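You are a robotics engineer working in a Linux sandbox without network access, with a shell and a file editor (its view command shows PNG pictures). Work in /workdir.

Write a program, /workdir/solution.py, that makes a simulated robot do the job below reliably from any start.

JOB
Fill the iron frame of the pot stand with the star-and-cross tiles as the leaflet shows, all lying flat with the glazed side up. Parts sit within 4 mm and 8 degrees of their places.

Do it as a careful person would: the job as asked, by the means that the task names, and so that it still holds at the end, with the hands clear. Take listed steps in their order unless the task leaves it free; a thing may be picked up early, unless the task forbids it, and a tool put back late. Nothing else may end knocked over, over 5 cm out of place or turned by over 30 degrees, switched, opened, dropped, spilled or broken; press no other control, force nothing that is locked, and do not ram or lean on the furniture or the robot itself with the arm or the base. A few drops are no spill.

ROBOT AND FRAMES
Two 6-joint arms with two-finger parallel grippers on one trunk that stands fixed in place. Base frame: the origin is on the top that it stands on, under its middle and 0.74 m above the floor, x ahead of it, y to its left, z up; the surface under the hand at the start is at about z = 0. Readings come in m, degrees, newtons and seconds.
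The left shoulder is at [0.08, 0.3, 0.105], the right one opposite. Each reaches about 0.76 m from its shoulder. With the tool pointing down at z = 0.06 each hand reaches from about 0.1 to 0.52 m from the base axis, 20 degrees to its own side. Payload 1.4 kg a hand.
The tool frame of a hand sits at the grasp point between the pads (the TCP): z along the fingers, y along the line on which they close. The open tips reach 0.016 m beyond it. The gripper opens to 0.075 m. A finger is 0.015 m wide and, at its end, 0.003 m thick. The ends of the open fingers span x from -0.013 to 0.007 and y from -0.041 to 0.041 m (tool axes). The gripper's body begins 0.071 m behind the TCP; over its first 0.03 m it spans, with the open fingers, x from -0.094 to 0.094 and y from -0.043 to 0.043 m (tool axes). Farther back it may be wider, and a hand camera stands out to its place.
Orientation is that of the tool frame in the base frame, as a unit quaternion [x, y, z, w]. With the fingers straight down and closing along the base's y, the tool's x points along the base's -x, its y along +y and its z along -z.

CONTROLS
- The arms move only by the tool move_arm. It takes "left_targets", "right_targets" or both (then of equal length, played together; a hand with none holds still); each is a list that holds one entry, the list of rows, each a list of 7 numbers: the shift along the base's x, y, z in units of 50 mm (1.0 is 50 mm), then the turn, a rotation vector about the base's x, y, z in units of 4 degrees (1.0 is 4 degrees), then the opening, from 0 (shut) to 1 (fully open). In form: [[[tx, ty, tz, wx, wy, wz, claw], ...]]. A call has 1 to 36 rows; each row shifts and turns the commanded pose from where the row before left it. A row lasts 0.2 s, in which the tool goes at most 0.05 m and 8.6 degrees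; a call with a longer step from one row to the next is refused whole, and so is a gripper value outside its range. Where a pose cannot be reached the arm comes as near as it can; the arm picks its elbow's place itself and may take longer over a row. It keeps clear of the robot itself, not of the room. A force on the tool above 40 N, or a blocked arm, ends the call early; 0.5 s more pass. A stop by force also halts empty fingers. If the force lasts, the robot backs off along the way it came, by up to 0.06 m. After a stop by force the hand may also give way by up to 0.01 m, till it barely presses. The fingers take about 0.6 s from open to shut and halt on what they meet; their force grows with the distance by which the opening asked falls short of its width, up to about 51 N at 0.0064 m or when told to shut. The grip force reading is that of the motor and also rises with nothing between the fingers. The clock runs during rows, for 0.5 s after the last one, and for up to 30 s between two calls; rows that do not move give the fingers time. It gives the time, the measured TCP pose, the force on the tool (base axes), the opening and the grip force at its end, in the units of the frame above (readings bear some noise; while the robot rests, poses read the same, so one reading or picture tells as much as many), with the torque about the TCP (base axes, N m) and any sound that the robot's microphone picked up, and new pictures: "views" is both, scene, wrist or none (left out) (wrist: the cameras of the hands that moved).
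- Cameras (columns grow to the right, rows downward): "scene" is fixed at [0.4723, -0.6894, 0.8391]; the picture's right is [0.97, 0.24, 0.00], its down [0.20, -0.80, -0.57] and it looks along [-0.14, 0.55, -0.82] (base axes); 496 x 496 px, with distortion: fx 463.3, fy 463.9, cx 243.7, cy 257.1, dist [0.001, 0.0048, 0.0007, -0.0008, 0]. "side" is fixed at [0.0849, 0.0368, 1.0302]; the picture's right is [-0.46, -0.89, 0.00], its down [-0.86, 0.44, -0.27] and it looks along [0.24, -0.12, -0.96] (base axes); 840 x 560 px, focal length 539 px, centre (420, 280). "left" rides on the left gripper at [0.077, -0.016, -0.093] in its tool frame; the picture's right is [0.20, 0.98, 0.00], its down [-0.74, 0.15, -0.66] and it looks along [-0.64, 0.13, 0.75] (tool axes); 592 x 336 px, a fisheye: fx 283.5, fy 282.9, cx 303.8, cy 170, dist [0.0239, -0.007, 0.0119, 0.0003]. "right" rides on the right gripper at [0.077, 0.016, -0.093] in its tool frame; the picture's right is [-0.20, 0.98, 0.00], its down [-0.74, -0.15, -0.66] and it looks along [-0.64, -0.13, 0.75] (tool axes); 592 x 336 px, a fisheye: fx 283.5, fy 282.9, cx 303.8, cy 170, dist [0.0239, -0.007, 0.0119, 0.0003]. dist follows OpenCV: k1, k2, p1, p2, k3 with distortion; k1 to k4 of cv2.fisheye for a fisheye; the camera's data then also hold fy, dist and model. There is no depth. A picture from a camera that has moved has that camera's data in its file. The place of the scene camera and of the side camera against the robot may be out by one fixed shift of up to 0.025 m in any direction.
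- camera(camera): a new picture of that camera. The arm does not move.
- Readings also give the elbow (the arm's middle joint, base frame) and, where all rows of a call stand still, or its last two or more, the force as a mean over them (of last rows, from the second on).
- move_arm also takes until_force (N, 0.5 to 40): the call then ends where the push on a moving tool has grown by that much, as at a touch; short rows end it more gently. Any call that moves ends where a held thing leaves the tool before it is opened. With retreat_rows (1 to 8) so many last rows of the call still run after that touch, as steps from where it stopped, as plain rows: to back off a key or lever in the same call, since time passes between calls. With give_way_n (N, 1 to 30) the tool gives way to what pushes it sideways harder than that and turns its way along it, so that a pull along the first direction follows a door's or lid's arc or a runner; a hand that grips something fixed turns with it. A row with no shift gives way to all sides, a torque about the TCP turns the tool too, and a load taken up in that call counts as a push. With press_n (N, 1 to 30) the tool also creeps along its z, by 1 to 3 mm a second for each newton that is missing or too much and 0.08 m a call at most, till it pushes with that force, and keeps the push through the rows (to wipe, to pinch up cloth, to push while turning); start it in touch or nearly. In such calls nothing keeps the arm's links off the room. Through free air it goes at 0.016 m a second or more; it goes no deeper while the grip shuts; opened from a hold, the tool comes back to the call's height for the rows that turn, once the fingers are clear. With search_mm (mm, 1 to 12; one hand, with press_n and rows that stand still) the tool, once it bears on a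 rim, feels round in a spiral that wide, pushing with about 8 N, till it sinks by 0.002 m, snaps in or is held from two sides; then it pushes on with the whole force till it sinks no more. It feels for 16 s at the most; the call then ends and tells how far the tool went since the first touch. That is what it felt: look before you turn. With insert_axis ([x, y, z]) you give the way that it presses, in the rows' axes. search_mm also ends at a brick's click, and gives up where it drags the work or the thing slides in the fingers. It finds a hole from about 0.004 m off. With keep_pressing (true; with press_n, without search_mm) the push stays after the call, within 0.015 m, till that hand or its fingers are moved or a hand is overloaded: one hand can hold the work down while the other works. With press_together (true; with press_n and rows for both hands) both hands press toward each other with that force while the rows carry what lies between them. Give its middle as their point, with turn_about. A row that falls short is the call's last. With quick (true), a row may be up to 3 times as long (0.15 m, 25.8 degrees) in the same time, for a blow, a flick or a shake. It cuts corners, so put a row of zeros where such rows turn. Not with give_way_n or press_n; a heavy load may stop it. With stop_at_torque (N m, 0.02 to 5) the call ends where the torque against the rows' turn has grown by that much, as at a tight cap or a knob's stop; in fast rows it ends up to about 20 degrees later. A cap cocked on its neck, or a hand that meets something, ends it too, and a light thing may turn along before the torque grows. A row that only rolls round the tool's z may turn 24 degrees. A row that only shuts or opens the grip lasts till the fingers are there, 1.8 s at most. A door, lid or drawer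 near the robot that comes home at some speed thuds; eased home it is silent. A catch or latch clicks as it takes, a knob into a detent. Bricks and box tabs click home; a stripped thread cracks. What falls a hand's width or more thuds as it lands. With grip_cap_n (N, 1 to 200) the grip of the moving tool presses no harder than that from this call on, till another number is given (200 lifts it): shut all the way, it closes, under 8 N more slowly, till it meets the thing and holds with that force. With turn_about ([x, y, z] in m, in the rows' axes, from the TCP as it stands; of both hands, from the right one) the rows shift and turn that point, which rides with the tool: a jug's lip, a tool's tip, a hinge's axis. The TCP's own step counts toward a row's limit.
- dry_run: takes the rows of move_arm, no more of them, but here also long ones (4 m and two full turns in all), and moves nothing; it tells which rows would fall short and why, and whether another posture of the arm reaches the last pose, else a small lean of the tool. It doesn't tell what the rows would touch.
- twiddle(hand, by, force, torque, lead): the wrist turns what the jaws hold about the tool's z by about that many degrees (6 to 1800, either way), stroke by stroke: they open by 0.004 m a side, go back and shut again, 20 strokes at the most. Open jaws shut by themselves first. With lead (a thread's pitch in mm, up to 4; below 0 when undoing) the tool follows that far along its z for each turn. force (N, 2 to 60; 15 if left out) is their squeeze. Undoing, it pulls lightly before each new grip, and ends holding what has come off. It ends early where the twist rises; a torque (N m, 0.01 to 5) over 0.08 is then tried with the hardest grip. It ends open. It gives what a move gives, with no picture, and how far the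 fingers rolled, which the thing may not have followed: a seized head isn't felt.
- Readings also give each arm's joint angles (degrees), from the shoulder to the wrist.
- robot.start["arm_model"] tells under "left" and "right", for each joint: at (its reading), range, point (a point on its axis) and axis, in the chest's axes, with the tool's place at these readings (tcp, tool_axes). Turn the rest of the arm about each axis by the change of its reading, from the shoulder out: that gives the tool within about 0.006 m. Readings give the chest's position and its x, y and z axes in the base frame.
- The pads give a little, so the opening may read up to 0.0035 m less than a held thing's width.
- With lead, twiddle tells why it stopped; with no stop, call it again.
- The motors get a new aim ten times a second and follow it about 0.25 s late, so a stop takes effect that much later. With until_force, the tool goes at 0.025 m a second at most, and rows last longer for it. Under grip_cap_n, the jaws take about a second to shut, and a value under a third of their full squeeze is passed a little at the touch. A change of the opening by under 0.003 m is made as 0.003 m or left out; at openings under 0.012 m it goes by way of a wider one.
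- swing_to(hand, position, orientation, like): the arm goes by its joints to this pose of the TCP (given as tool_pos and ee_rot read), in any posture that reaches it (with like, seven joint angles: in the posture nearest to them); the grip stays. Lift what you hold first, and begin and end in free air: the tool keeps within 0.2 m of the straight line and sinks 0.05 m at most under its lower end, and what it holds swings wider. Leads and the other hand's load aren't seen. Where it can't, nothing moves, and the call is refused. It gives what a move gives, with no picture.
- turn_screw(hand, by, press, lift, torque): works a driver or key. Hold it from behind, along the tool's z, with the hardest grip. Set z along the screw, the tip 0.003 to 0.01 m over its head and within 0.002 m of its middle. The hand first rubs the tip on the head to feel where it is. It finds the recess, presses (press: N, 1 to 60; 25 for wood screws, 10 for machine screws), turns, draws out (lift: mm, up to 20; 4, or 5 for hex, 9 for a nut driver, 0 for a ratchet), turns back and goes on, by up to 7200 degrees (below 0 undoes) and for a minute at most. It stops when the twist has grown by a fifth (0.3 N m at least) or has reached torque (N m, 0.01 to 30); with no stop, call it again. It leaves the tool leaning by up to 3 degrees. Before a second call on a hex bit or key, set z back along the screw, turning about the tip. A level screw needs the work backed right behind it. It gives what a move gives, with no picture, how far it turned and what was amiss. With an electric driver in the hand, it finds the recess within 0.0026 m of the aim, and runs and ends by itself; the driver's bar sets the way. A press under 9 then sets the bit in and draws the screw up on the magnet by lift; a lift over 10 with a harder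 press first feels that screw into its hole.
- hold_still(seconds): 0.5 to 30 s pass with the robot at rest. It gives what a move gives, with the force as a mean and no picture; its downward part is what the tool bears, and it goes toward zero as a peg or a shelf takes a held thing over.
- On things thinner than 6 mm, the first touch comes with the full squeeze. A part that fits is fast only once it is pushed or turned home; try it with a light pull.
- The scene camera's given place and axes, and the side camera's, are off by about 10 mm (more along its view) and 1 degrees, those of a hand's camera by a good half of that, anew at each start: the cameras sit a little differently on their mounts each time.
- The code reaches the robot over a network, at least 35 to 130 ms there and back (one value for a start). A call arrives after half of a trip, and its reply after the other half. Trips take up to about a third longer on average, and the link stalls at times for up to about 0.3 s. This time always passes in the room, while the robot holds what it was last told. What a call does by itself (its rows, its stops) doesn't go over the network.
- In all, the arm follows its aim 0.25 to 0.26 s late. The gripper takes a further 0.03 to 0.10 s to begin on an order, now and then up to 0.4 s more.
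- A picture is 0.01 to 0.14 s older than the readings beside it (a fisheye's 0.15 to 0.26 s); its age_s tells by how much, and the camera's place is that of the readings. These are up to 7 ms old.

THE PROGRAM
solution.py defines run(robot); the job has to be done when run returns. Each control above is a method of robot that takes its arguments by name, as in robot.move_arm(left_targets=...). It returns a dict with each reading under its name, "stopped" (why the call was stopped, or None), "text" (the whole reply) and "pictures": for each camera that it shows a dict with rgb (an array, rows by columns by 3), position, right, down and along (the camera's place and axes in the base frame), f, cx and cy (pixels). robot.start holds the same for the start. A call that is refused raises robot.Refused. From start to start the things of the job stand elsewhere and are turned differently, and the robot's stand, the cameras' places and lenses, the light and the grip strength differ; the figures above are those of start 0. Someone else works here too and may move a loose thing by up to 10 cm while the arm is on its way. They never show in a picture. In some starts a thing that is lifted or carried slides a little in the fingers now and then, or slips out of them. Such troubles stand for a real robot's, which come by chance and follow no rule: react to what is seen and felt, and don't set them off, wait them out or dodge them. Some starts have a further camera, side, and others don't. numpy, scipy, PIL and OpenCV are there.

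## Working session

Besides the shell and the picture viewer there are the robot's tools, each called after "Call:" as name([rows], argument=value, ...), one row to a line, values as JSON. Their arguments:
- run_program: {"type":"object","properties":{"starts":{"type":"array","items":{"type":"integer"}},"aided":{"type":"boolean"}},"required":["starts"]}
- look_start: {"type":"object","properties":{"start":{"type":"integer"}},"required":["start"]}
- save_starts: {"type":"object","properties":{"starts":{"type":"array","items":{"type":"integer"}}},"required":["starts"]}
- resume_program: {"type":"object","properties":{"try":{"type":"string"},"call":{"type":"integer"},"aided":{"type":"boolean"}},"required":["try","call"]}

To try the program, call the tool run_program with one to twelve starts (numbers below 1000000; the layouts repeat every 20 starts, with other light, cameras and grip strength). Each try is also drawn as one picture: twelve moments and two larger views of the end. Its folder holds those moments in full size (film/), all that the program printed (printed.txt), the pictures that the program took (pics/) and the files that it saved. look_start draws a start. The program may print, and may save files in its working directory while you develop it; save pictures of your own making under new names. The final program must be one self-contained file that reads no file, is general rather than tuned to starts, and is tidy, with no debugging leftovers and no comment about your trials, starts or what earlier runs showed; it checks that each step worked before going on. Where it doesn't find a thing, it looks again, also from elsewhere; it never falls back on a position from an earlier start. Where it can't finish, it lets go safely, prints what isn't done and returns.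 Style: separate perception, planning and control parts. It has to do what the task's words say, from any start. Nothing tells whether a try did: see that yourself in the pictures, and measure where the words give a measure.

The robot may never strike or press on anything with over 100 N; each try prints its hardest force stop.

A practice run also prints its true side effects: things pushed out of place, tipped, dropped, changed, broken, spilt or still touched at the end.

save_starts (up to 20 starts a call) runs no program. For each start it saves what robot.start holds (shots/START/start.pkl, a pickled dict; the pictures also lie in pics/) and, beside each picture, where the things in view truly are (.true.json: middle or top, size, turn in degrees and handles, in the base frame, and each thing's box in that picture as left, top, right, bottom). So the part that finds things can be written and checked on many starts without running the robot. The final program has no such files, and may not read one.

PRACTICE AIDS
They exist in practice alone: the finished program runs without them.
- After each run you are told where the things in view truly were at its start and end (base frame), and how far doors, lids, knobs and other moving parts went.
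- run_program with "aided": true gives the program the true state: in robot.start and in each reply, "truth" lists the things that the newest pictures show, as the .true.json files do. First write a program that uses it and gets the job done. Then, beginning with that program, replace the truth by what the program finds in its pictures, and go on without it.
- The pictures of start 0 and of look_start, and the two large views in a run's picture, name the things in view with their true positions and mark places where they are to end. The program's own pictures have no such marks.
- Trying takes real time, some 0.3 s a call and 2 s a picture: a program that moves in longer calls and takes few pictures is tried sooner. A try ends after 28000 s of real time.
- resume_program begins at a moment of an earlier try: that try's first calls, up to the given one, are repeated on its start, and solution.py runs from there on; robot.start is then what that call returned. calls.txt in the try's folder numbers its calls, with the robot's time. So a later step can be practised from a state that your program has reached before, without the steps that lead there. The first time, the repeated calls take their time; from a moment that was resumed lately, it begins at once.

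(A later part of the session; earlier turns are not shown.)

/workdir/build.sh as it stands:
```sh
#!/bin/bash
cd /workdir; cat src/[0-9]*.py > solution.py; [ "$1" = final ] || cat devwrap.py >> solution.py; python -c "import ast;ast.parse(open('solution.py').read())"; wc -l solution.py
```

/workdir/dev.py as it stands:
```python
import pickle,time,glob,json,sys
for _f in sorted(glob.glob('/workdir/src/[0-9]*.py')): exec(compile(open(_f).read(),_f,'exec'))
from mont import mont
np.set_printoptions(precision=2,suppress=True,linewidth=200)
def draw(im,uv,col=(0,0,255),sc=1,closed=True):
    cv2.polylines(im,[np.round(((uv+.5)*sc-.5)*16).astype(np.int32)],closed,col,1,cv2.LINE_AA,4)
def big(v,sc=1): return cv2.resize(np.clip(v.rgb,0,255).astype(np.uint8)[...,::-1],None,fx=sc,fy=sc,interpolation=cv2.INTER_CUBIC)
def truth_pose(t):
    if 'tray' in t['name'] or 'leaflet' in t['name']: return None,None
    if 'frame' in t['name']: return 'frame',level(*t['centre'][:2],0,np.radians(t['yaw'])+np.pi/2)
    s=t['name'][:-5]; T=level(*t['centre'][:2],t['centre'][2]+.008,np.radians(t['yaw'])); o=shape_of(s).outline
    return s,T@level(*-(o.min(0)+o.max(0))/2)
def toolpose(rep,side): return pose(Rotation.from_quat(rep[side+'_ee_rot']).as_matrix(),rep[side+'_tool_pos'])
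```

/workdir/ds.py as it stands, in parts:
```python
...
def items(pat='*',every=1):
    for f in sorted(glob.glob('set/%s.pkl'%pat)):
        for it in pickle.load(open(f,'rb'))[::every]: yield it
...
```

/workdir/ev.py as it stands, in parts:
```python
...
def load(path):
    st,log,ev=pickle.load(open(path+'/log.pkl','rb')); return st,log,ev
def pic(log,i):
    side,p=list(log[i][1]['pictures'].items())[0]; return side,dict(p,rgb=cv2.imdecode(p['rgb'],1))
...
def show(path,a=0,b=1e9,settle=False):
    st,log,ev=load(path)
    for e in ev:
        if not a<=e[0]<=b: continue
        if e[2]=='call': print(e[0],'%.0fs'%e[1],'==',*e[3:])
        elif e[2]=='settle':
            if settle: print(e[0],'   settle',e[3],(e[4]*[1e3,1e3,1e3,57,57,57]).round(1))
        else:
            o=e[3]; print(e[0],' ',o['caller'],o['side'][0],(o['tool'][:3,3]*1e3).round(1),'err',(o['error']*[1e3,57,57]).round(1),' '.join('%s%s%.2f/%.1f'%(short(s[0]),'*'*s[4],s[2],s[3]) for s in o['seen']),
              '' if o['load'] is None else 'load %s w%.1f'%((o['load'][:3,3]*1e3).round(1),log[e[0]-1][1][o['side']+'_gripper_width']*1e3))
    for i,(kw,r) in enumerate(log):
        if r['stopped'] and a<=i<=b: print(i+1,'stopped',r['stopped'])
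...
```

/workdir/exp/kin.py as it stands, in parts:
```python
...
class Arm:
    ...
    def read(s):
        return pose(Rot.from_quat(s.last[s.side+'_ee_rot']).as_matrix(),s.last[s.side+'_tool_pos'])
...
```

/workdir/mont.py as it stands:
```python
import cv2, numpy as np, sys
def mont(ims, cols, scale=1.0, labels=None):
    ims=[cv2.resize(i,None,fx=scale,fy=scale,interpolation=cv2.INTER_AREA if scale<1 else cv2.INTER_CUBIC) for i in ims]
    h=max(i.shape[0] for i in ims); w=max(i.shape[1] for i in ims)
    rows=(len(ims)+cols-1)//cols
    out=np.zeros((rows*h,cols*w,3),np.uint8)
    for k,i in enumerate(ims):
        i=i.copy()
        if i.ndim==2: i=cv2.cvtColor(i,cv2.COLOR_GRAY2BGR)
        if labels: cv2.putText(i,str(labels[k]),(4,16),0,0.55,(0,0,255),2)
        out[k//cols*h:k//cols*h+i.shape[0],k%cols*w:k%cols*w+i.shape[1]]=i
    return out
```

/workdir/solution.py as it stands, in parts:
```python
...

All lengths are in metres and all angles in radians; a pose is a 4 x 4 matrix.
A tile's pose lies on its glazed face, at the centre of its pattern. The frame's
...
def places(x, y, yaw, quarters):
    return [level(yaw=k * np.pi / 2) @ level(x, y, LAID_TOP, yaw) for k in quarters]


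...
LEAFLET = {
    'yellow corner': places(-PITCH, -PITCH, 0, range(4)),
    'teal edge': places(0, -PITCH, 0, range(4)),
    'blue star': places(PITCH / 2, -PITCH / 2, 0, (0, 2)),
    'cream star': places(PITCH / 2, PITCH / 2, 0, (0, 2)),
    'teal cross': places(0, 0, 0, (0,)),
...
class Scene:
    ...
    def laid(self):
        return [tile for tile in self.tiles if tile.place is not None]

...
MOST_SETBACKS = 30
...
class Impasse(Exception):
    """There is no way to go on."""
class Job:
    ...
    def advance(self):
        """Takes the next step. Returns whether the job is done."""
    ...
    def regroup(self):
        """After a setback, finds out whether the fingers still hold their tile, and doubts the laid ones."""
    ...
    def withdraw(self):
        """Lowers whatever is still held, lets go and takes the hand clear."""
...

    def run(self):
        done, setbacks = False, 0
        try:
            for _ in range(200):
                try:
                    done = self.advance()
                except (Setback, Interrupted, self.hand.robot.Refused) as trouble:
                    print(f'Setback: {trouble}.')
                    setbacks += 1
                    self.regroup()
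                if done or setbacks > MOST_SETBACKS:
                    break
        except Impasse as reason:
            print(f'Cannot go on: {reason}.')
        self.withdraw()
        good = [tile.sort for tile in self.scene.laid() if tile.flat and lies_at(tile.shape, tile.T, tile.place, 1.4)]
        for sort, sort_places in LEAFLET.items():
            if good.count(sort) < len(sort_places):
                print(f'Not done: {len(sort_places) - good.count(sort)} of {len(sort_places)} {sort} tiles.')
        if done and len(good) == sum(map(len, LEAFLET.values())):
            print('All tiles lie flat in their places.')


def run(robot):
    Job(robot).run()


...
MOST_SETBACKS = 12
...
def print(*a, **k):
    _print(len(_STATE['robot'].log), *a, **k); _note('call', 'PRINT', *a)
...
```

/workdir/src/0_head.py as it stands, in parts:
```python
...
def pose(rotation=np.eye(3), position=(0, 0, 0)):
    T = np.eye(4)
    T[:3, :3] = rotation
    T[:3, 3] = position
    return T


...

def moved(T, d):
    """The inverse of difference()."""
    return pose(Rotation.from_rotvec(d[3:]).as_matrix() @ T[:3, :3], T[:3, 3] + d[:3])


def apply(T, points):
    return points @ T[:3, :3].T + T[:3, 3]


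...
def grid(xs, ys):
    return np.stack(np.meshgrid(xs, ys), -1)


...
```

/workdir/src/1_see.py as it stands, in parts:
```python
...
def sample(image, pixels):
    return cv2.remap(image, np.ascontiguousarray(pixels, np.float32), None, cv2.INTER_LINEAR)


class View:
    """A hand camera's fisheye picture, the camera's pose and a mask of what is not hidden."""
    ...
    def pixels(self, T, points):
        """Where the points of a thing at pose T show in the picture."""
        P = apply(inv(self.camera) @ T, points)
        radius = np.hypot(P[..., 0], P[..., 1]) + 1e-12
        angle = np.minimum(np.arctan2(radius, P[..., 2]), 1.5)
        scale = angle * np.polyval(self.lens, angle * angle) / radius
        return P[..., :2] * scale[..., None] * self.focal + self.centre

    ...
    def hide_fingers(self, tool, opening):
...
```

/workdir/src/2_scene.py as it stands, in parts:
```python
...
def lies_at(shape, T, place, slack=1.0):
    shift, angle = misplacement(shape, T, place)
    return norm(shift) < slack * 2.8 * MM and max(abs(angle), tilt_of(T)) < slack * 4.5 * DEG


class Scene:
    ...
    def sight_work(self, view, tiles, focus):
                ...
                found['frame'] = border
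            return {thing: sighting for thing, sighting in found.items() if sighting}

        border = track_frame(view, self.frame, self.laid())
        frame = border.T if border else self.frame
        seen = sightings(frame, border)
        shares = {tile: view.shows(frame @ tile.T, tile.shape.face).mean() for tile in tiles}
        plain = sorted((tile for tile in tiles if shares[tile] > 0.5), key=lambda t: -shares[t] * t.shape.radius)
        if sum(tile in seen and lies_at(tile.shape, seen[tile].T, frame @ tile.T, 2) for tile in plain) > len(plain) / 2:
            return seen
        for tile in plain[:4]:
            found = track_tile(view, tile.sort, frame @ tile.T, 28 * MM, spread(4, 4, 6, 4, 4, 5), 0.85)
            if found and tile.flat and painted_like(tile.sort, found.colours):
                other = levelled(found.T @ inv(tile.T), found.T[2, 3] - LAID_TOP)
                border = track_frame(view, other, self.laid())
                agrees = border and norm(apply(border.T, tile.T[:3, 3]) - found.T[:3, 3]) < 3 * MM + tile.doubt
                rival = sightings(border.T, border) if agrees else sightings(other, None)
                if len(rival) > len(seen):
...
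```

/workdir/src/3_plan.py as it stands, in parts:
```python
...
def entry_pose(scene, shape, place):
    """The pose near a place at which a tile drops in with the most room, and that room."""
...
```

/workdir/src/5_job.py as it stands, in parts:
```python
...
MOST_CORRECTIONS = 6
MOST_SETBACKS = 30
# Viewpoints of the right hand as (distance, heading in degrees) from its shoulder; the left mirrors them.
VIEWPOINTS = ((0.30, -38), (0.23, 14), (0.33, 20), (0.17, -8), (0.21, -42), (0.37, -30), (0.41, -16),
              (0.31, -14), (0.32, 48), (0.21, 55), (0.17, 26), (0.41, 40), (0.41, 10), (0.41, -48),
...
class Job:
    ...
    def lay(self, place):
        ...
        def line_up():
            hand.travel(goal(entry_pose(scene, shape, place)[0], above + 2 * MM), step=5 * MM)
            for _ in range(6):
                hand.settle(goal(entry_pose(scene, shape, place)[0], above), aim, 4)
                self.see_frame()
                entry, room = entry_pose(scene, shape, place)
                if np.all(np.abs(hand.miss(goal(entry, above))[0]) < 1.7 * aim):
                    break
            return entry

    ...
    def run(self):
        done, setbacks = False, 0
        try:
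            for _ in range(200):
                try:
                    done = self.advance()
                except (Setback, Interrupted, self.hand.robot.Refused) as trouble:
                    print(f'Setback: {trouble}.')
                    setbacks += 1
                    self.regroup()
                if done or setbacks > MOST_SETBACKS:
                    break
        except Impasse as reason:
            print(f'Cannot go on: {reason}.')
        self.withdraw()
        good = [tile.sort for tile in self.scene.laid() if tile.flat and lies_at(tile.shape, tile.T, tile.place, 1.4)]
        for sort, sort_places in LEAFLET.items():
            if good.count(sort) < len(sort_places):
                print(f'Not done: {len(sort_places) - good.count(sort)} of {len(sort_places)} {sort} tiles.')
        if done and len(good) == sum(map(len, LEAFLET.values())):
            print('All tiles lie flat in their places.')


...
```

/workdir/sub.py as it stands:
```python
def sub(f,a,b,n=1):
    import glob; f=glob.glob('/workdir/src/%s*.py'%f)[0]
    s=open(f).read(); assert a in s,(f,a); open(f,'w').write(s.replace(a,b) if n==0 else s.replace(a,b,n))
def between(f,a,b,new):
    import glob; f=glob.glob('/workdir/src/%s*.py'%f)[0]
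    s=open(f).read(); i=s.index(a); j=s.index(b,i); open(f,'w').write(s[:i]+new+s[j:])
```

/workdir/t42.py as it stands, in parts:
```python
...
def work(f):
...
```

```bash
cd /workdir && cat src/1_see.py; ./build.sh final; awk 'length>120{print FILENAME": "FNR": "length}' src/*.py; python -m pyflakes solution.py 2>&1 | head; python - <<'E'
import ast,re,collections
s=open('solution.py').read(); t=ast.parse(s)
names=[n.name for n in ast.walk(t) if isinstance(n,(ast.FunctionDef,ast.ClassDef))]
names+=[x.id for n in t.body if isinstance(n,ast.Assign) for y in n.targets for x in ast.walk(y) if isinstance(x,ast.Name)]
names+=[n.attr for n in ast.walk(t) if isinstance(n,ast.Attribute) and isinstance(n.ctx,ast.Store)]
loads=collections.Counter([n.id for n in ast.walk(t) if isinstance(n,ast.Name) and isinstance(n.ctx,ast.Load)]+[n.attr for n in ast.walk(t) if isinstance(n,ast.Attribute) and isinstance(n.ctx,ast.Load)])
print('unused',sorted({n for n in names if not loads[n]}))
for f in ast.walk(t):
    if isinstance(f,ast.FunctionDef):
        st={n.id for n in ast.walk(f) if isinstance(n,ast.Name) and isinstance(n.ctx,ast.Store)}|{a.arg for a in f.args.args}
        ld={n.id for n in ast.walk(f) if isinstance(n,ast.Name) and isinstance(n.ctx,ast.Load)}
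        u=st-ld-{'_','self'}
        if u: print(f.name,u)
E
```

```text
# =============================================================================
# Perception: single pictures
# =============================================================================

TEXEL = 0.5 * MM
BACKDROP = (125, 140, 148)

# The hand cameras' nominal mounts, in the tool frame.
MOUNTS = {
    'right': twist(np.r_[0.077, 0.016, -0.093, np.radians([-29.55, -36.25, 96.82])]),
    'left': twist(np.r_[0.077, -0.016, -0.093, np.radians([-34.36, -27.98, 74.72])]),
}
# The two fingers' silhouettes as a hand camera sees them: the finger's side,
# and its corners in mm (tool x, distance from the gripping face, tool z).
FINGER_BORDERS = (
    (1, ((-52.74, 1.78, -45), (-9.11, -0.16, 13.82), (5.8, 0.03, 16.31), (6.7, 2.58, 16.42),
         (8.4, 6.71, -13.24), (8.44, 19.32, -43.7)), (24, 4, 2, 12, 24)),
    (-1, ((5.34, 24.47, -56), (6.83, 22.62, -47.56), (6.96, 7.15, -11.06), (6.7, 2.58, 16.42),
          (5.8, 0.03, 16.31), (-6.27, -0.25, 15.14), (-58.33, 2.54, -45)), (8, 24, 12, 2, 6, 24)),
)
# Sections through a finger in mm: tool z, least x, greatest x, thickness.
FINGER_SECTIONS = ((16.5, -6.5, 6.7, 2.6), (-12, -31, 8, 7), (-52, -62, 9, 27), (-70, -62, 12, 28))
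PALM_ROW = 285              # the gripper's body fills the picture below this row


def blur(image, sigma):
    return cv2.GaussianBlur(image, (0, 0), sigma) if sigma > 0.05 else image


def sample(image, pixels):
    return cv2.remap(image, np.ascontiguousarray(pixels, np.float32), None, cv2.INTER_LINEAR)


class View:
    """A hand camera's fisheye picture, the camera's pose and a mask of what is not hidden."""

    def __init__(self, picture, camera):
        self.rgb = picture['rgb'].astype(np.float32)
        self.grey = self.rgb.mean(2)
        self.warmth = self.rgb[..., 0] - self.rgb[..., 2]
        self.focal = np.array([picture['f'], picture.get('fy', picture['f'])])
        self.centre = np.array([picture['cx'], picture['cy']])
        self.lens = np.r_[np.asarray(picture['dist'], float)[::-1], 1]
        self.camera = camera
        self.clear = np.zeros(self.grey.shape, np.float32)
        self.clear[3:PALM_ROW, 3:-3] = 1

    def pixels(self, T, points):
        """Where the points of a thing at pose T show in the picture."""
        P = apply(inv(self.camera) @ T, points)
        radius = np.hypot(P[..., 0], P[..., 1]) + 1e-12
        angle = np.minimum(np.arctan2(radius, P[..., 2]), 1.5)
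        scale = angle * np.polyval(self.lens, angle * angle) / radius
        return P[..., :2] * scale[..., None] * self.focal + self.centre

    def shows(self, T, points):
        return sample(self.clear, self.pixels(T, points).reshape(1, -1, 2)).reshape(points.shape[:-1]) > 0.99

    def hide(self, T, convex_parts, margin=3):
        cover = np.zeros(self.clear.shape, np.uint8)
        for part in convex_parts:
            corners = self.pixels(T, part).round().astype(np.int32)
            cv2.fillConvexPoly(cover, cv2.convexHull(corners), 1)
        self.clear[cv2.dilate(cover, np.ones((2 * margin + 1,) * 2, np.uint8)) > 0] = 0

    def hide_fingers(self, tool, opening):
        parts = []
        for side in (1, -1):
            rings = [np.array([[x * MM, side * (y * MM + opening / 2), z * MM]
                               for x in (back, front) for y in (0, thick)])
                     for z, back, front, thick in FINGER_SECTIONS]
            parts += [np.r_[a, b] for a, b in zip(rings, rings[1:])]
        self.hide(tool, parts)


def edge_normals(view, T, points, ahead):
    """Pixels of points on an edge, and the edge's normals there (to the left of `ahead`)."""
    at = view.pixels(T, points)
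    tangent = view.pixels(T, ahead) - at
    return at, tangent[:, ::-1] * (1, -1) / (norm(tangent, axis=1)[:, None] + 1e-12)


def fit_edges(view, T, start, sigma, points, hits, normals, scale):
    """Moves pose T so that the points show on the edges found. Also gives information and misses."""
    prior = np.diag(sigma ** -2.0)
    for sweep in range(1, 6):
        miss, J = jacobian(lambda d: ((view.pixels(T @ twist(d), points) - hits) * normals).sum(1), 6)
        width = max(0.3, scale / sweep)
        weighted = J.T / (1 + (miss / width) ** 2) ** 2 / (2 * width) ** 2
        pull = weighted @ miss + prior @ untwist(inv(start) @ T)
        T = T @ twist(-np.linalg.solve(weighted @ J + prior, pull))
    return T, weighted @ J, miss


def fit_dark_border(view, image, T, sigma, points, ahead, reaches, darkest_first=False):
    """Fits the pose of a black thing to the edges between it and its brighter ground.

    Returns the pose, its information, and which points match an edge, miss one, and are in sight.
    """
    start = T
    for reach in reaches:
        at, normals = edge_normals(view, T, points, ahead)
        steps = np.arange(-reach - 2, reach + 2.01, 0.5)
        line = at[:, None] + steps[:, None] * normals[:, None]
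        along = normals[:, None, ::-1] * (-1, 1)
        profile = sum(sample(image, line + k * along) for k in (-1, 0, 1)) / 3
        profile = cv2.GaussianBlur(profile, (7, 1), 1.0)
        rise = profile[:, 2:] - profile[:, :-2]
        row = np.arange(len(at))
        peak = (rise / (profile[:, :-2] + 25) if darkest_first else rise)[:, 3:-3].argmax(1) + 3
        for _ in range(3):
            climb = np.stack([rise[row, peak + k] for k in (-1, 0, 1)]).argmax(0) - 1
            peak = np.clip(peak + climb, 2, rise.shape[1] - 3)
        a, b, c = (rise[row, peak + k] for k in (-1, 0, 1))
        offset = steps[peak + 1] + np.clip((c - a) / np.maximum(2 * (2 * b - a - c), 1e-6), -1, 1) / 2
        hits = at + offset[:, None] * normals
        in_sight = sample(view.clear, hits[None])[0] > 0.99
        good = in_sight & (b > 6)
        if darkest_first:
            good &= profile[row, np.maximum(peak - 4, 0)] < 75
        if good.sum() < 15:
            return start, np.zeros((6, 6)), np.zeros_like(good), good, in_sight
        T, information, miss = fit_edges(view, T, start, sigma, points[good], hits[good], normals[good], reach / 2)
    matched = good.copy()
    matched[good] = np.abs(miss) < 0.8
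    return T, information, matched, good & ~matched, in_sight


def fit_mount(picture, side, opening):
    """The camera's true pose in the tool frame, from the open fingers' silhouettes."""
    hand = 1 if side == 'right' else -1
    points, ahead = [], []
    for finger, corners, counts in FINGER_BORDERS:
        corners = (np.array(corners) * MM + (0, opening / 2, 0)) * (1, finger * hand, 1)
        for a, b, count in zip(corners, corners[1:], counts):
            share = (0.08 + 0.84 * (np.arange(count) + 0.5) / count)[:, None]
            points.append(a + share * (b - a))
            ahead.append(points[-1] + 0.01 * hand * (b - a))
    points, ahead, view = np.concatenate(points), np.concatenate(ahead), View(picture, np.eye(4))
    fits = [fit_dark_border(view, view.grey, inv(level(*guess) @ MOUNTS[side]),
                            spread(6, 6, 6, 0.6, 0.6, 0.6), points, ahead, (24, 16, 10, 6, 4, 2, 2), darkest_first=True)
            for guess in np.r_[np.zeros((1, 3)), np.eye(3), -np.eye(3)] * 8 * MM]
    T, _, matched, _, _ = max(fits, key=lambda fit: fit[2].sum())
    return inv(T), matched.mean()


class Shape:
    """A tile's face as shares of ground, petal, eye and surroundings on a fine grid."""

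    def __init__(self, name):
        self.name = name
        self.outline = outline_of(name)
        low = np.floor(self.outline.min(0) / TEXEL) - 8
        high = np.ceil(self.outline.max(0) / TEXEL) + 8
        axes = [np.arange(a, b + 1) * TEXEL for a, b in zip(low, high)]
        fine = grid(*[(axis[:, None] + (np.arange(4) - 1.5) * TEXEL / 4).ravel() for axis in axes])
        tile, petal, eye = (np.clip(depth / (TEXEL / 4) + 0.5, 0, 1)
                            for depth in (depth_in(self.outline, fine) - BEVEL, *painting_of(name, fine)))
        layers = np.stack([tile * (1 - petal), tile * (petal - eye), tile * eye, 1 - tile], -1)
        self.layers = cv2.resize(layers.astype(np.float32), (len(axes[0]), len(axes[1])),
                                 interpolation=cv2.INTER_AREA)
        self.points = at_height(grid(*axes))
        self.depth = depth_in(self.outline, self.points[..., :2])
        self.inward = np.stack(np.gradient(self.depth, TEXEL)[::-1], -1)
        self.face = self.points[::4, ::4][self.depth[::4, ::4] > 0]
        self.border = at_height(along_border(self.outline, 3))
        self.middle = self.face.mean(0)
        self.radius = norm(self.outline - self.middle[:2], axis=1).max()
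        hub = np.full(2, JOINT * 2)
        wedges = [np.array([hub, a, b]) for a, b in zip(self.outline, np.roll(self.outline, -1, 0))]
        self.solid = [np.r_[at_height(w), at_height(w, -THICKNESS)] for w in wedges]


SHAPES = {name: Shape(name) for name in SYMMETRY}


def shape_of(sort):
    return SHAPES[SORTS[sort][0]]


class Sighting:
    """A thing's pose as fitted to one picture, and how well the picture fixes it."""

    def __init__(self, T, information, quality, seen, colours=None):
        self.T, self.information = T, information
        self.quality, self.seen, self.colours = quality, seen, colours


def fit_tile(view, shape, start, sigma, levels=(1.8 * MM, 0.9 * MM, 0)):
    """Aligns a tile's painted face with the picture, from coarse to fine.

    The colours are estimated along with the pose, so light and glare do not matter.
    """
    T, prior = start, np.diag(sigma ** -2.0)
    ring = ((shape.depth < -0.6 * MM) & (shape.depth > -2.5 * MM)).astype(np.float32)[..., None]
    ring_weight = blur(ring, 3)[..., None] + 1e-6
    # The glaze runs down the tile's sides, which blurs the borders that face the camera.
    eye = (inv(T) @ view.camera)[:3, 3]
    facing = (shape.inward * (shape.points - eye)[..., :2]).sum(-1) > 0.3 * eye[2]
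    telling = shape.depth > np.where(facing, 0.3 * MM, -0.6 * MM)
    ridge = np.diag(np.tile([1e-3, 0.3, 0.3, 1, 1, 1], 3))
    for smoothing in np.array(levels) / TEXEL:
        corner = view.pixels(T, shape.middle + np.r_[np.zeros((1, 3)), np.eye(3)[:2] * TEXEL])
        stretch = corner[1:] - corner[0]
        haze = 0.64 * inv(stretch @ stretch.T + 1e-3 * np.eye(2)) + (smoothing ** 2 + 0.02) * np.eye(2)
        width = np.sqrt(haze.trace() / 2)
        taps = np.arange(-min(int(4 * width) + 1, 20), min(int(4 * width) + 1, 20) + 1)
        offsets = grid(taps, taps)
        kernel = np.exp(-0.5 * ((offsets @ inv(haze)) * offsets).sum(-1))
        layers = cv2.filter2D(shape.layers, -1, kernel / kernel.sum(), borderType=cv2.BORDER_REPLICATE)
        slope_y, slope_x = np.gradient(layers, TEXEL, axis=(0, 1))
        stride = max(1, int(width + 0.5))
        wanted = np.zeros(shape.depth.shape, bool)
        wanted[::stride, ::stride] = (telling if smoothing == 0 else shape.depth > -0.6 * MM)[::stride, ::stride]
        for _ in range(5):
            pixels = view.pixels(T, shape.points)
            raw = sample(view.rgb, pixels)
            used = wanted & (blur(sample(view.clear, pixels), smoothing) > 0.9)
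            if used.sum() < 0.1 * wanted.sum() + 20:
                return None
            shown = blur(raw, smoothing)[used]
            around = (blur(raw * ring, 3) / ring_weight)[used]
            points, share = shape.points[used], layers[used]
            d = (points - shape.middle)[:, :2] / (30 * MM)
            smooth = np.c_[np.ones(len(d)), d, d ** 2, d.prod(1)]
            design = (share[:, :3, None] * smooth[:, None]).reshape(len(d), -1)
            target = shown - share[:, 3:] * around
            weight = trust = 1 / (1 + 6 * share[:, 3])
            for _ in range(2):
                solver = inv((design.T * weight) @ design + ridge) @ (design.T * weight)
                paint = solver @ target
                miss = target - design @ paint
                error = (miss ** 2).mean(1)
                noise = np.median(error) + 1
                weight = trust / (1 + error / (6 * noise))
            paint = paint.reshape(3, 6, 3)
            colours = np.concatenate([np.einsum('nb,lbc->nlc', smooth, paint), around[:, None]], 1)
            gx, gy = (np.einsum('nl,nlc->nc', slope[used], colours) for slope in (slope_x, slope_y))
            ray = points - (inv(T) @ view.camera)[:3, 3]
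            gradient = np.stack([gx, gy, -(gx * ray[:, :1] + gy * ray[:, 1:2]) / ray[:, 2:]], -1)
            J = -np.concatenate([gradient, np.cross(points[:, None], gradient)], -1).reshape(len(d), -1)
            J = (J - design @ (solver @ J)).reshape(-1, 6)
            weighted = J.T * np.repeat(weight, 3) / (36 * noise * (width / stride) ** 2)
            pull = weighted @ miss.ravel() - prior @ untwist(inv(start) @ T)
            step = np.linalg.solve(weighted @ J + prior, pull)
            T = T @ twist(step)
            if np.all(np.abs(step) < spread(0.05, 0.05, 0.05, 0.1, 0.1, 0.1)):
                break
    plain = shown - smooth @ np.linalg.lstsq(smooth, shown, rcond=None)[0]
    quality = 1 - (error @ trust) / ((plain ** 2).mean(1) @ trust + 1e-6)
    mean_colours = np.einsum('nl,nlc->lc', share, colours) / (share.sum(0)[:, None] + 1e-6)
    return Sighting(T, weighted @ J, quality, used.sum() / wanted.sum(), mean_colours)


def features(image):
    """Edge directions regardless of contrast, and hues, each as a vector of at most unit length."""
    gx, gy = (cv2.Sobel(image, cv2.CV_32F, k, 1 - k) / 8 for k in (1, 0))
    xx, yy, xy = (gx * gx).mean(-1), (gy * gy).mean(-1), (gx * gy).mean(-1)
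    edges = np.stack([xx - yy, 2 * xy], -1) / (xx + yy + 25)[..., None]
    red, green, blue = np.moveaxis(image, -1, 0)
    hue = np.stack([red - green, (red + green) / 2 - blue], -1) / (image.mean(-1) + 30)[..., None]
    return edges, hue / np.sqrt((hue ** 2).sum(-1) + 0.16)[..., None]


class Plan:
    """A picture redrawn as seen from straight above a plane, for finding tiles in it."""

    def __init__(self, view, plane, half_size, cell):
        self.plane, self.cell = plane, cell
        self.axis = np.arange(-round(half_size / cell), round(half_size / cell) + 1) * cell
        pixels = view.pixels(plane, at_height(grid(self.axis, self.axis)))
        self.clear = sample(view.clear, pixels)
        self.fields = [f * self.clear[..., None] for f in features(blur(sample(view.rgb, pixels), 0.7))]

    def scores(self, sort, yaw, least_seen):
        """How well the edges and the hues agree, with the tile's middle at each cell."""
        shape = shape_of(sort)
        reach = int((shape.radius + 3 * MM) / self.cell)
        steps = np.arange(-reach, reach + 1) * self.cell
        at = (grid(steps, steps) @ turn(2, yaw)[:2, :2] + (shape.middle - shape.points[0, 0])[:2]) / TEXEL
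        tile = sample(blur(shape.layers[..., :3], 0.8 * self.cell / TEXEL), at)
        cover = tile.sum(-1, keepdims=True)
        image = tile @ np.float32(SORTS[sort][1]) + (1 - cover) * np.float32(BACKDROP)
        edges, hue = features(image)
        result = []
        for field, template in zip(self.fields, (edges, hue * cover)):
            energy = (template ** 2).sum(-1)
            match = sum(cv2.filter2D(field[..., k], -1, template[..., k], borderType=cv2.BORDER_CONSTANT)
                        for k in range(2))
            seen = cv2.filter2D(self.clear, -1, energy, borderType=cv2.BORDER_CONSTANT)
            result.append(match / np.maximum(seen, least_seen * energy.sum()))
        return result

    def peaks(self, sort, yaws, count, least_seen=0.7, radius=np.inf, hue_weight=0.3):
        """The best few (score, pose) for a sort of tile."""
        maps = []
        for yaw in yaws:
            edges, hue = self.scores(sort, yaw, least_seen)
            maps.append(edges + hue_weight * np.minimum(hue, 1))
        cells = grid(self.axis, self.axis)
        best = np.where(norm(cells, axis=-1) < radius, np.max(maps, 0), -1)
        found = []
        for _ in range(count):
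            index = np.unravel_index(best.argmax(), best.shape)
            yaw = yaws[np.argmax([m[index] for m in maps])]
            T = self.plane @ level(*cells[index], 0, yaw) @ level(*-shape_of(sort).middle)
            found.append((best[index], T))
            best[norm(cells - cells[index], axis=-1) < 15 * MM] = -1
        return found


2170 solution.py
src/2_scene.py: 388: 121
python3.13: No module named pyflakes
unused ['__init__', 'moved']
lay {'room'}
line_up {'room'}
```

```bash
cd /workdir && python - <<'E'
from sub import *
between('0','def moved(T, d):','def apply(T, points):','')
sub('5','entry, room = entry_pose(scene, shape, place)\n','entry = entry_pose(scene, shape, place)[0]\n')
sub('2','''        if sum(tile in seen and lies_at(tile.shape, seen[tile].T, frame @ tile.T, 2) for tile in plain) > len(plain) / 2:
''','''        agreeing = [tile for tile in plain if tile in seen and lies_at(tile.shape, seen[tile].T, frame @ tile.T, 2)]
        if len(agreeing) > len(plain) / 2:
''')
sub('5','MOST_SETBACKS = 30\n','MOST_SETBACKS = 30\nMOST_STEPS = 200\n')
sub('5','for _ in range(200):','for _ in range(MOST_STEPS):')
open('dev.py','a').write('''

def moved(T, d):
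    return pose(Rotation.from_rotvec(d[3:]).as_matrix() @ T[:3, :3], T[:3, 3] + d[:3])
''')
E
./build.sh; grep -il leaflet *.py | tr '\n' ' '; python - <<'E'
from ev import *
st,log,ev=load('runs/014_start47')
for kw,r in log:
    l=[t for t in r.get('truth') or [] if 'leaflet' in t['name']]
    if l: print(l[0]); break
E
ls runs | cut -d_ -f2 | sort -u | tr '\n' ' '
```

```text
2214 solution.py
dev.py rep.py solution.py t16.py t19.py t25.py t27.py t45.py t8.py {'name': 'pot stand leaflet', 'centre': [0.644, -0.24, 0.133], 'size': [0.42, 0.193, 0.265], 'yaw': -90.0, 'tilt': 0, 'foot_top_z': [0.0, 0.265]}
start0 start1 start10 start11 start12 start13 start14 start15 start16 start17 start18 start19 start2 start21 start22 start23 start24 start25 start26 start27 start28 start29 start3 start30 start31 start32 start33 start34 start35 start36 start37 start38 start39 start4 start40 start41 start42 start43 start44 start45 start46 start47 start5 start6 start7 start8 start9 
```

```bash
cd /workdir && cat > t51.py <<'E'
from ev import *
ims={}
for p in sorted(glob.glob('runs/01[234]_start*'),reverse=True):
    n=int(p.split('start')[1])%20
    if n in ims: continue
    st,log,ev=load(p)
    l=[t for kw,r in log for t in r.get('truth') or [] if 'leaflet' in t['name']]
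    if not l: continue
    cx,cy,_=l[0]['centre']
    g=grid(np.linspace(0.21,-0.21,320),np.linspace(0.14,0.0,120))
    pts=np.stack([cx-0.09+0.6*g[...,1],cy+g[...,0],g[...,1]],-1)
    best=None
    for e in [e for e in ev if e[2]=='obs'][::2]:
        o=e[3]; side,pc=pic(log,e[0]-1); v=View(pc,o['tool']@o['mount']); v.hide_fingers(o['tool'],log[e[0]-1][1][side+'_gripper_width'])
        px=v.pixels(np.eye(4),pts); c=sample(v.clear,px)[:,200:].mean()
        sc=c*np.sqrt(cv2.contourArea(px[[0,0,-1,-1],[200,-1,-1,200]].astype(np.float32)))**0.5
        if best is None or sc>best[0]: best=(sc,sample(v.rgb,px))
    im=np.ascontiguousarray(best[1][:,120:,::-1].astype(np.uint8)); cv2.putText(im,str(n),(2,14),0,.5,(0,0,255),2); ims[n]=im
print(sorted(ims))
cv2.imwrite('v/a.png',cv2.resize(mont([ims[k] for k in sorted(ims)],5),None,fx=1.4,fy=1.4,interpolation=cv2.INTER_CUBIC))
E
python t51.py
```

```text
[0, 1, 2, 3, 4, 5, 6, 7, 8, 9, 10, 11, 12, 13, 14, 15, 16, 17, 18, 19]
```

View /workdir/v/a.png

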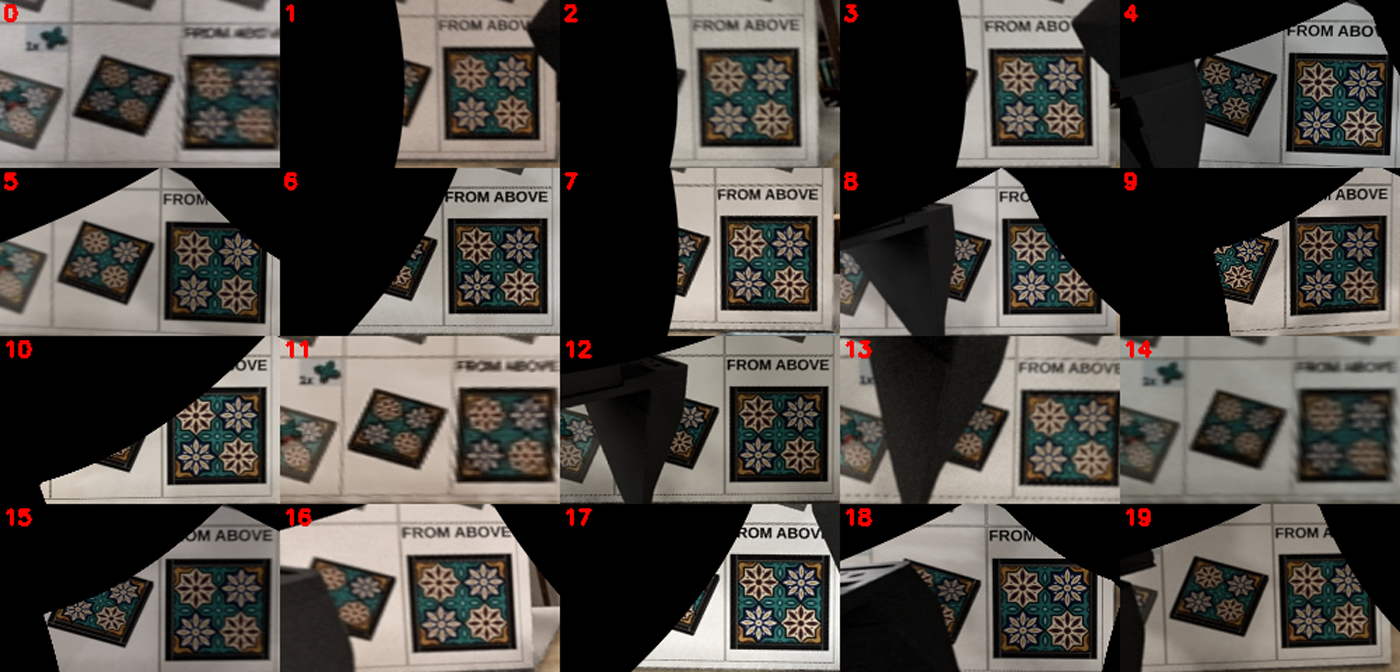

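```bash
cd /workdir && python - <<'E'
from sub import *
sub('0','''All lengths are in metres''','''Perception fits models of the tiles and the frame to the hand cameras' pictures.
Planning chooses hands, grips, resting spots and pushes. Control moves the arms,
checks each step in a new picture, and looks and plans anew after a setback.

All lengths are in metres''')
between('5','    def run(self):\n','def run(robot):','''    def work(self):
        """Takes step after step until the job is done, or too much has gone wrong."""
        setbacks = 0
        for _ in range(MOST_STEPS):
            try:
                if self.advance():
                    return
            except (Setback, Interrupted, self.hand.robot.Refused, np.linalg.LinAlgError) as trouble:
                print(f'Setback: {trouble}.')
                self.regroup()
                setbacks += 1
            if setbacks > MOST_SETBACKS:
                break
        raise Impasse('the work does not come to an end')

    def report(self, inspected):
        good = [tile.sort for tile in self.scene.laid() if tile.flat and lies_at(tile.shape, tile.T, tile.place, 1.4)]
        for sort, sort_places in LEAFLET.items():
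            if good.count(sort) < len(sort_places):
                print(f'Not done: {len(sort_places) - good.count(sort)} of {len(sort_places)} {sort} tiles.')
        if len(good) == sum(map(len, LEAFLET.values())):
            print('All tiles lie flat in their places.' if inspected else 'Not done: the final inspection.')


''')
sub('5','''    Job(robot).run()''','''    job, inspected = Job(robot), False
    try:
        job.work()
        inspected = True
    except Impasse as reason:
        print(f'Cannot go on: {reason}.')
    finally:
        job.withdraw()
    job.report(inspected)''')
E
./build.sh final; tail -42 solution.py; awk 'length>120' solution.py; grep -n -i 'truth\|open(\|pickle\|debug\|trial\|todo' solution.py; python -c "import solution"
```

```text
2180 solution.py
        if hand.held:
            with suppress(Interrupted):
                hand.travel(raised(hand.tool, THICKNESS - (hand.tool @ hand.load)[2, 3]), step=3 * MM)
            with suppress(Interrupted):
                self.let_go(hand.grip)
        with suppress(Interrupted):
            self.park()

    def work(self):
        """Takes step after step until the job is done, or too much has gone wrong."""
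        setbacks = 0
        for _ in range(MOST_STEPS):
            try:
                if self.advance():
                    return
            except (Setback, Interrupted, self.hand.robot.Refused, np.linalg.LinAlgError) as trouble:
                print(f'Setback: {trouble}.')
                self.regroup()
                setbacks += 1
            if setbacks > MOST_SETBACKS:
                break
        raise Impasse('the work does not come to an end')

    def report(self, inspected):
        good = [tile.sort for tile in self.scene.laid() if tile.flat and lies_at(tile.shape, tile.T, tile.place, 1.4)]
        for sort, sort_places in LEAFLET.items():
            if good.count(sort) < len(sort_places):
                print(f'Not done: {len(sort_places) - good.count(sort)} of {len(sort_places)} {sort} tiles.')
        if len(good) == sum(map(len, LEAFLET.values())):
            print('All tiles lie flat in their places.' if inspected else 'Not done: the final inspection.')


def run(robot):
    job, inspected = Job(robot), False
    try:
        job.work()
        inspected = True
    except Impasse as reason:
        print(f'Cannot go on: {reason}.')
    finally:
        job.withdraw()
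    job.report(inspected)
```

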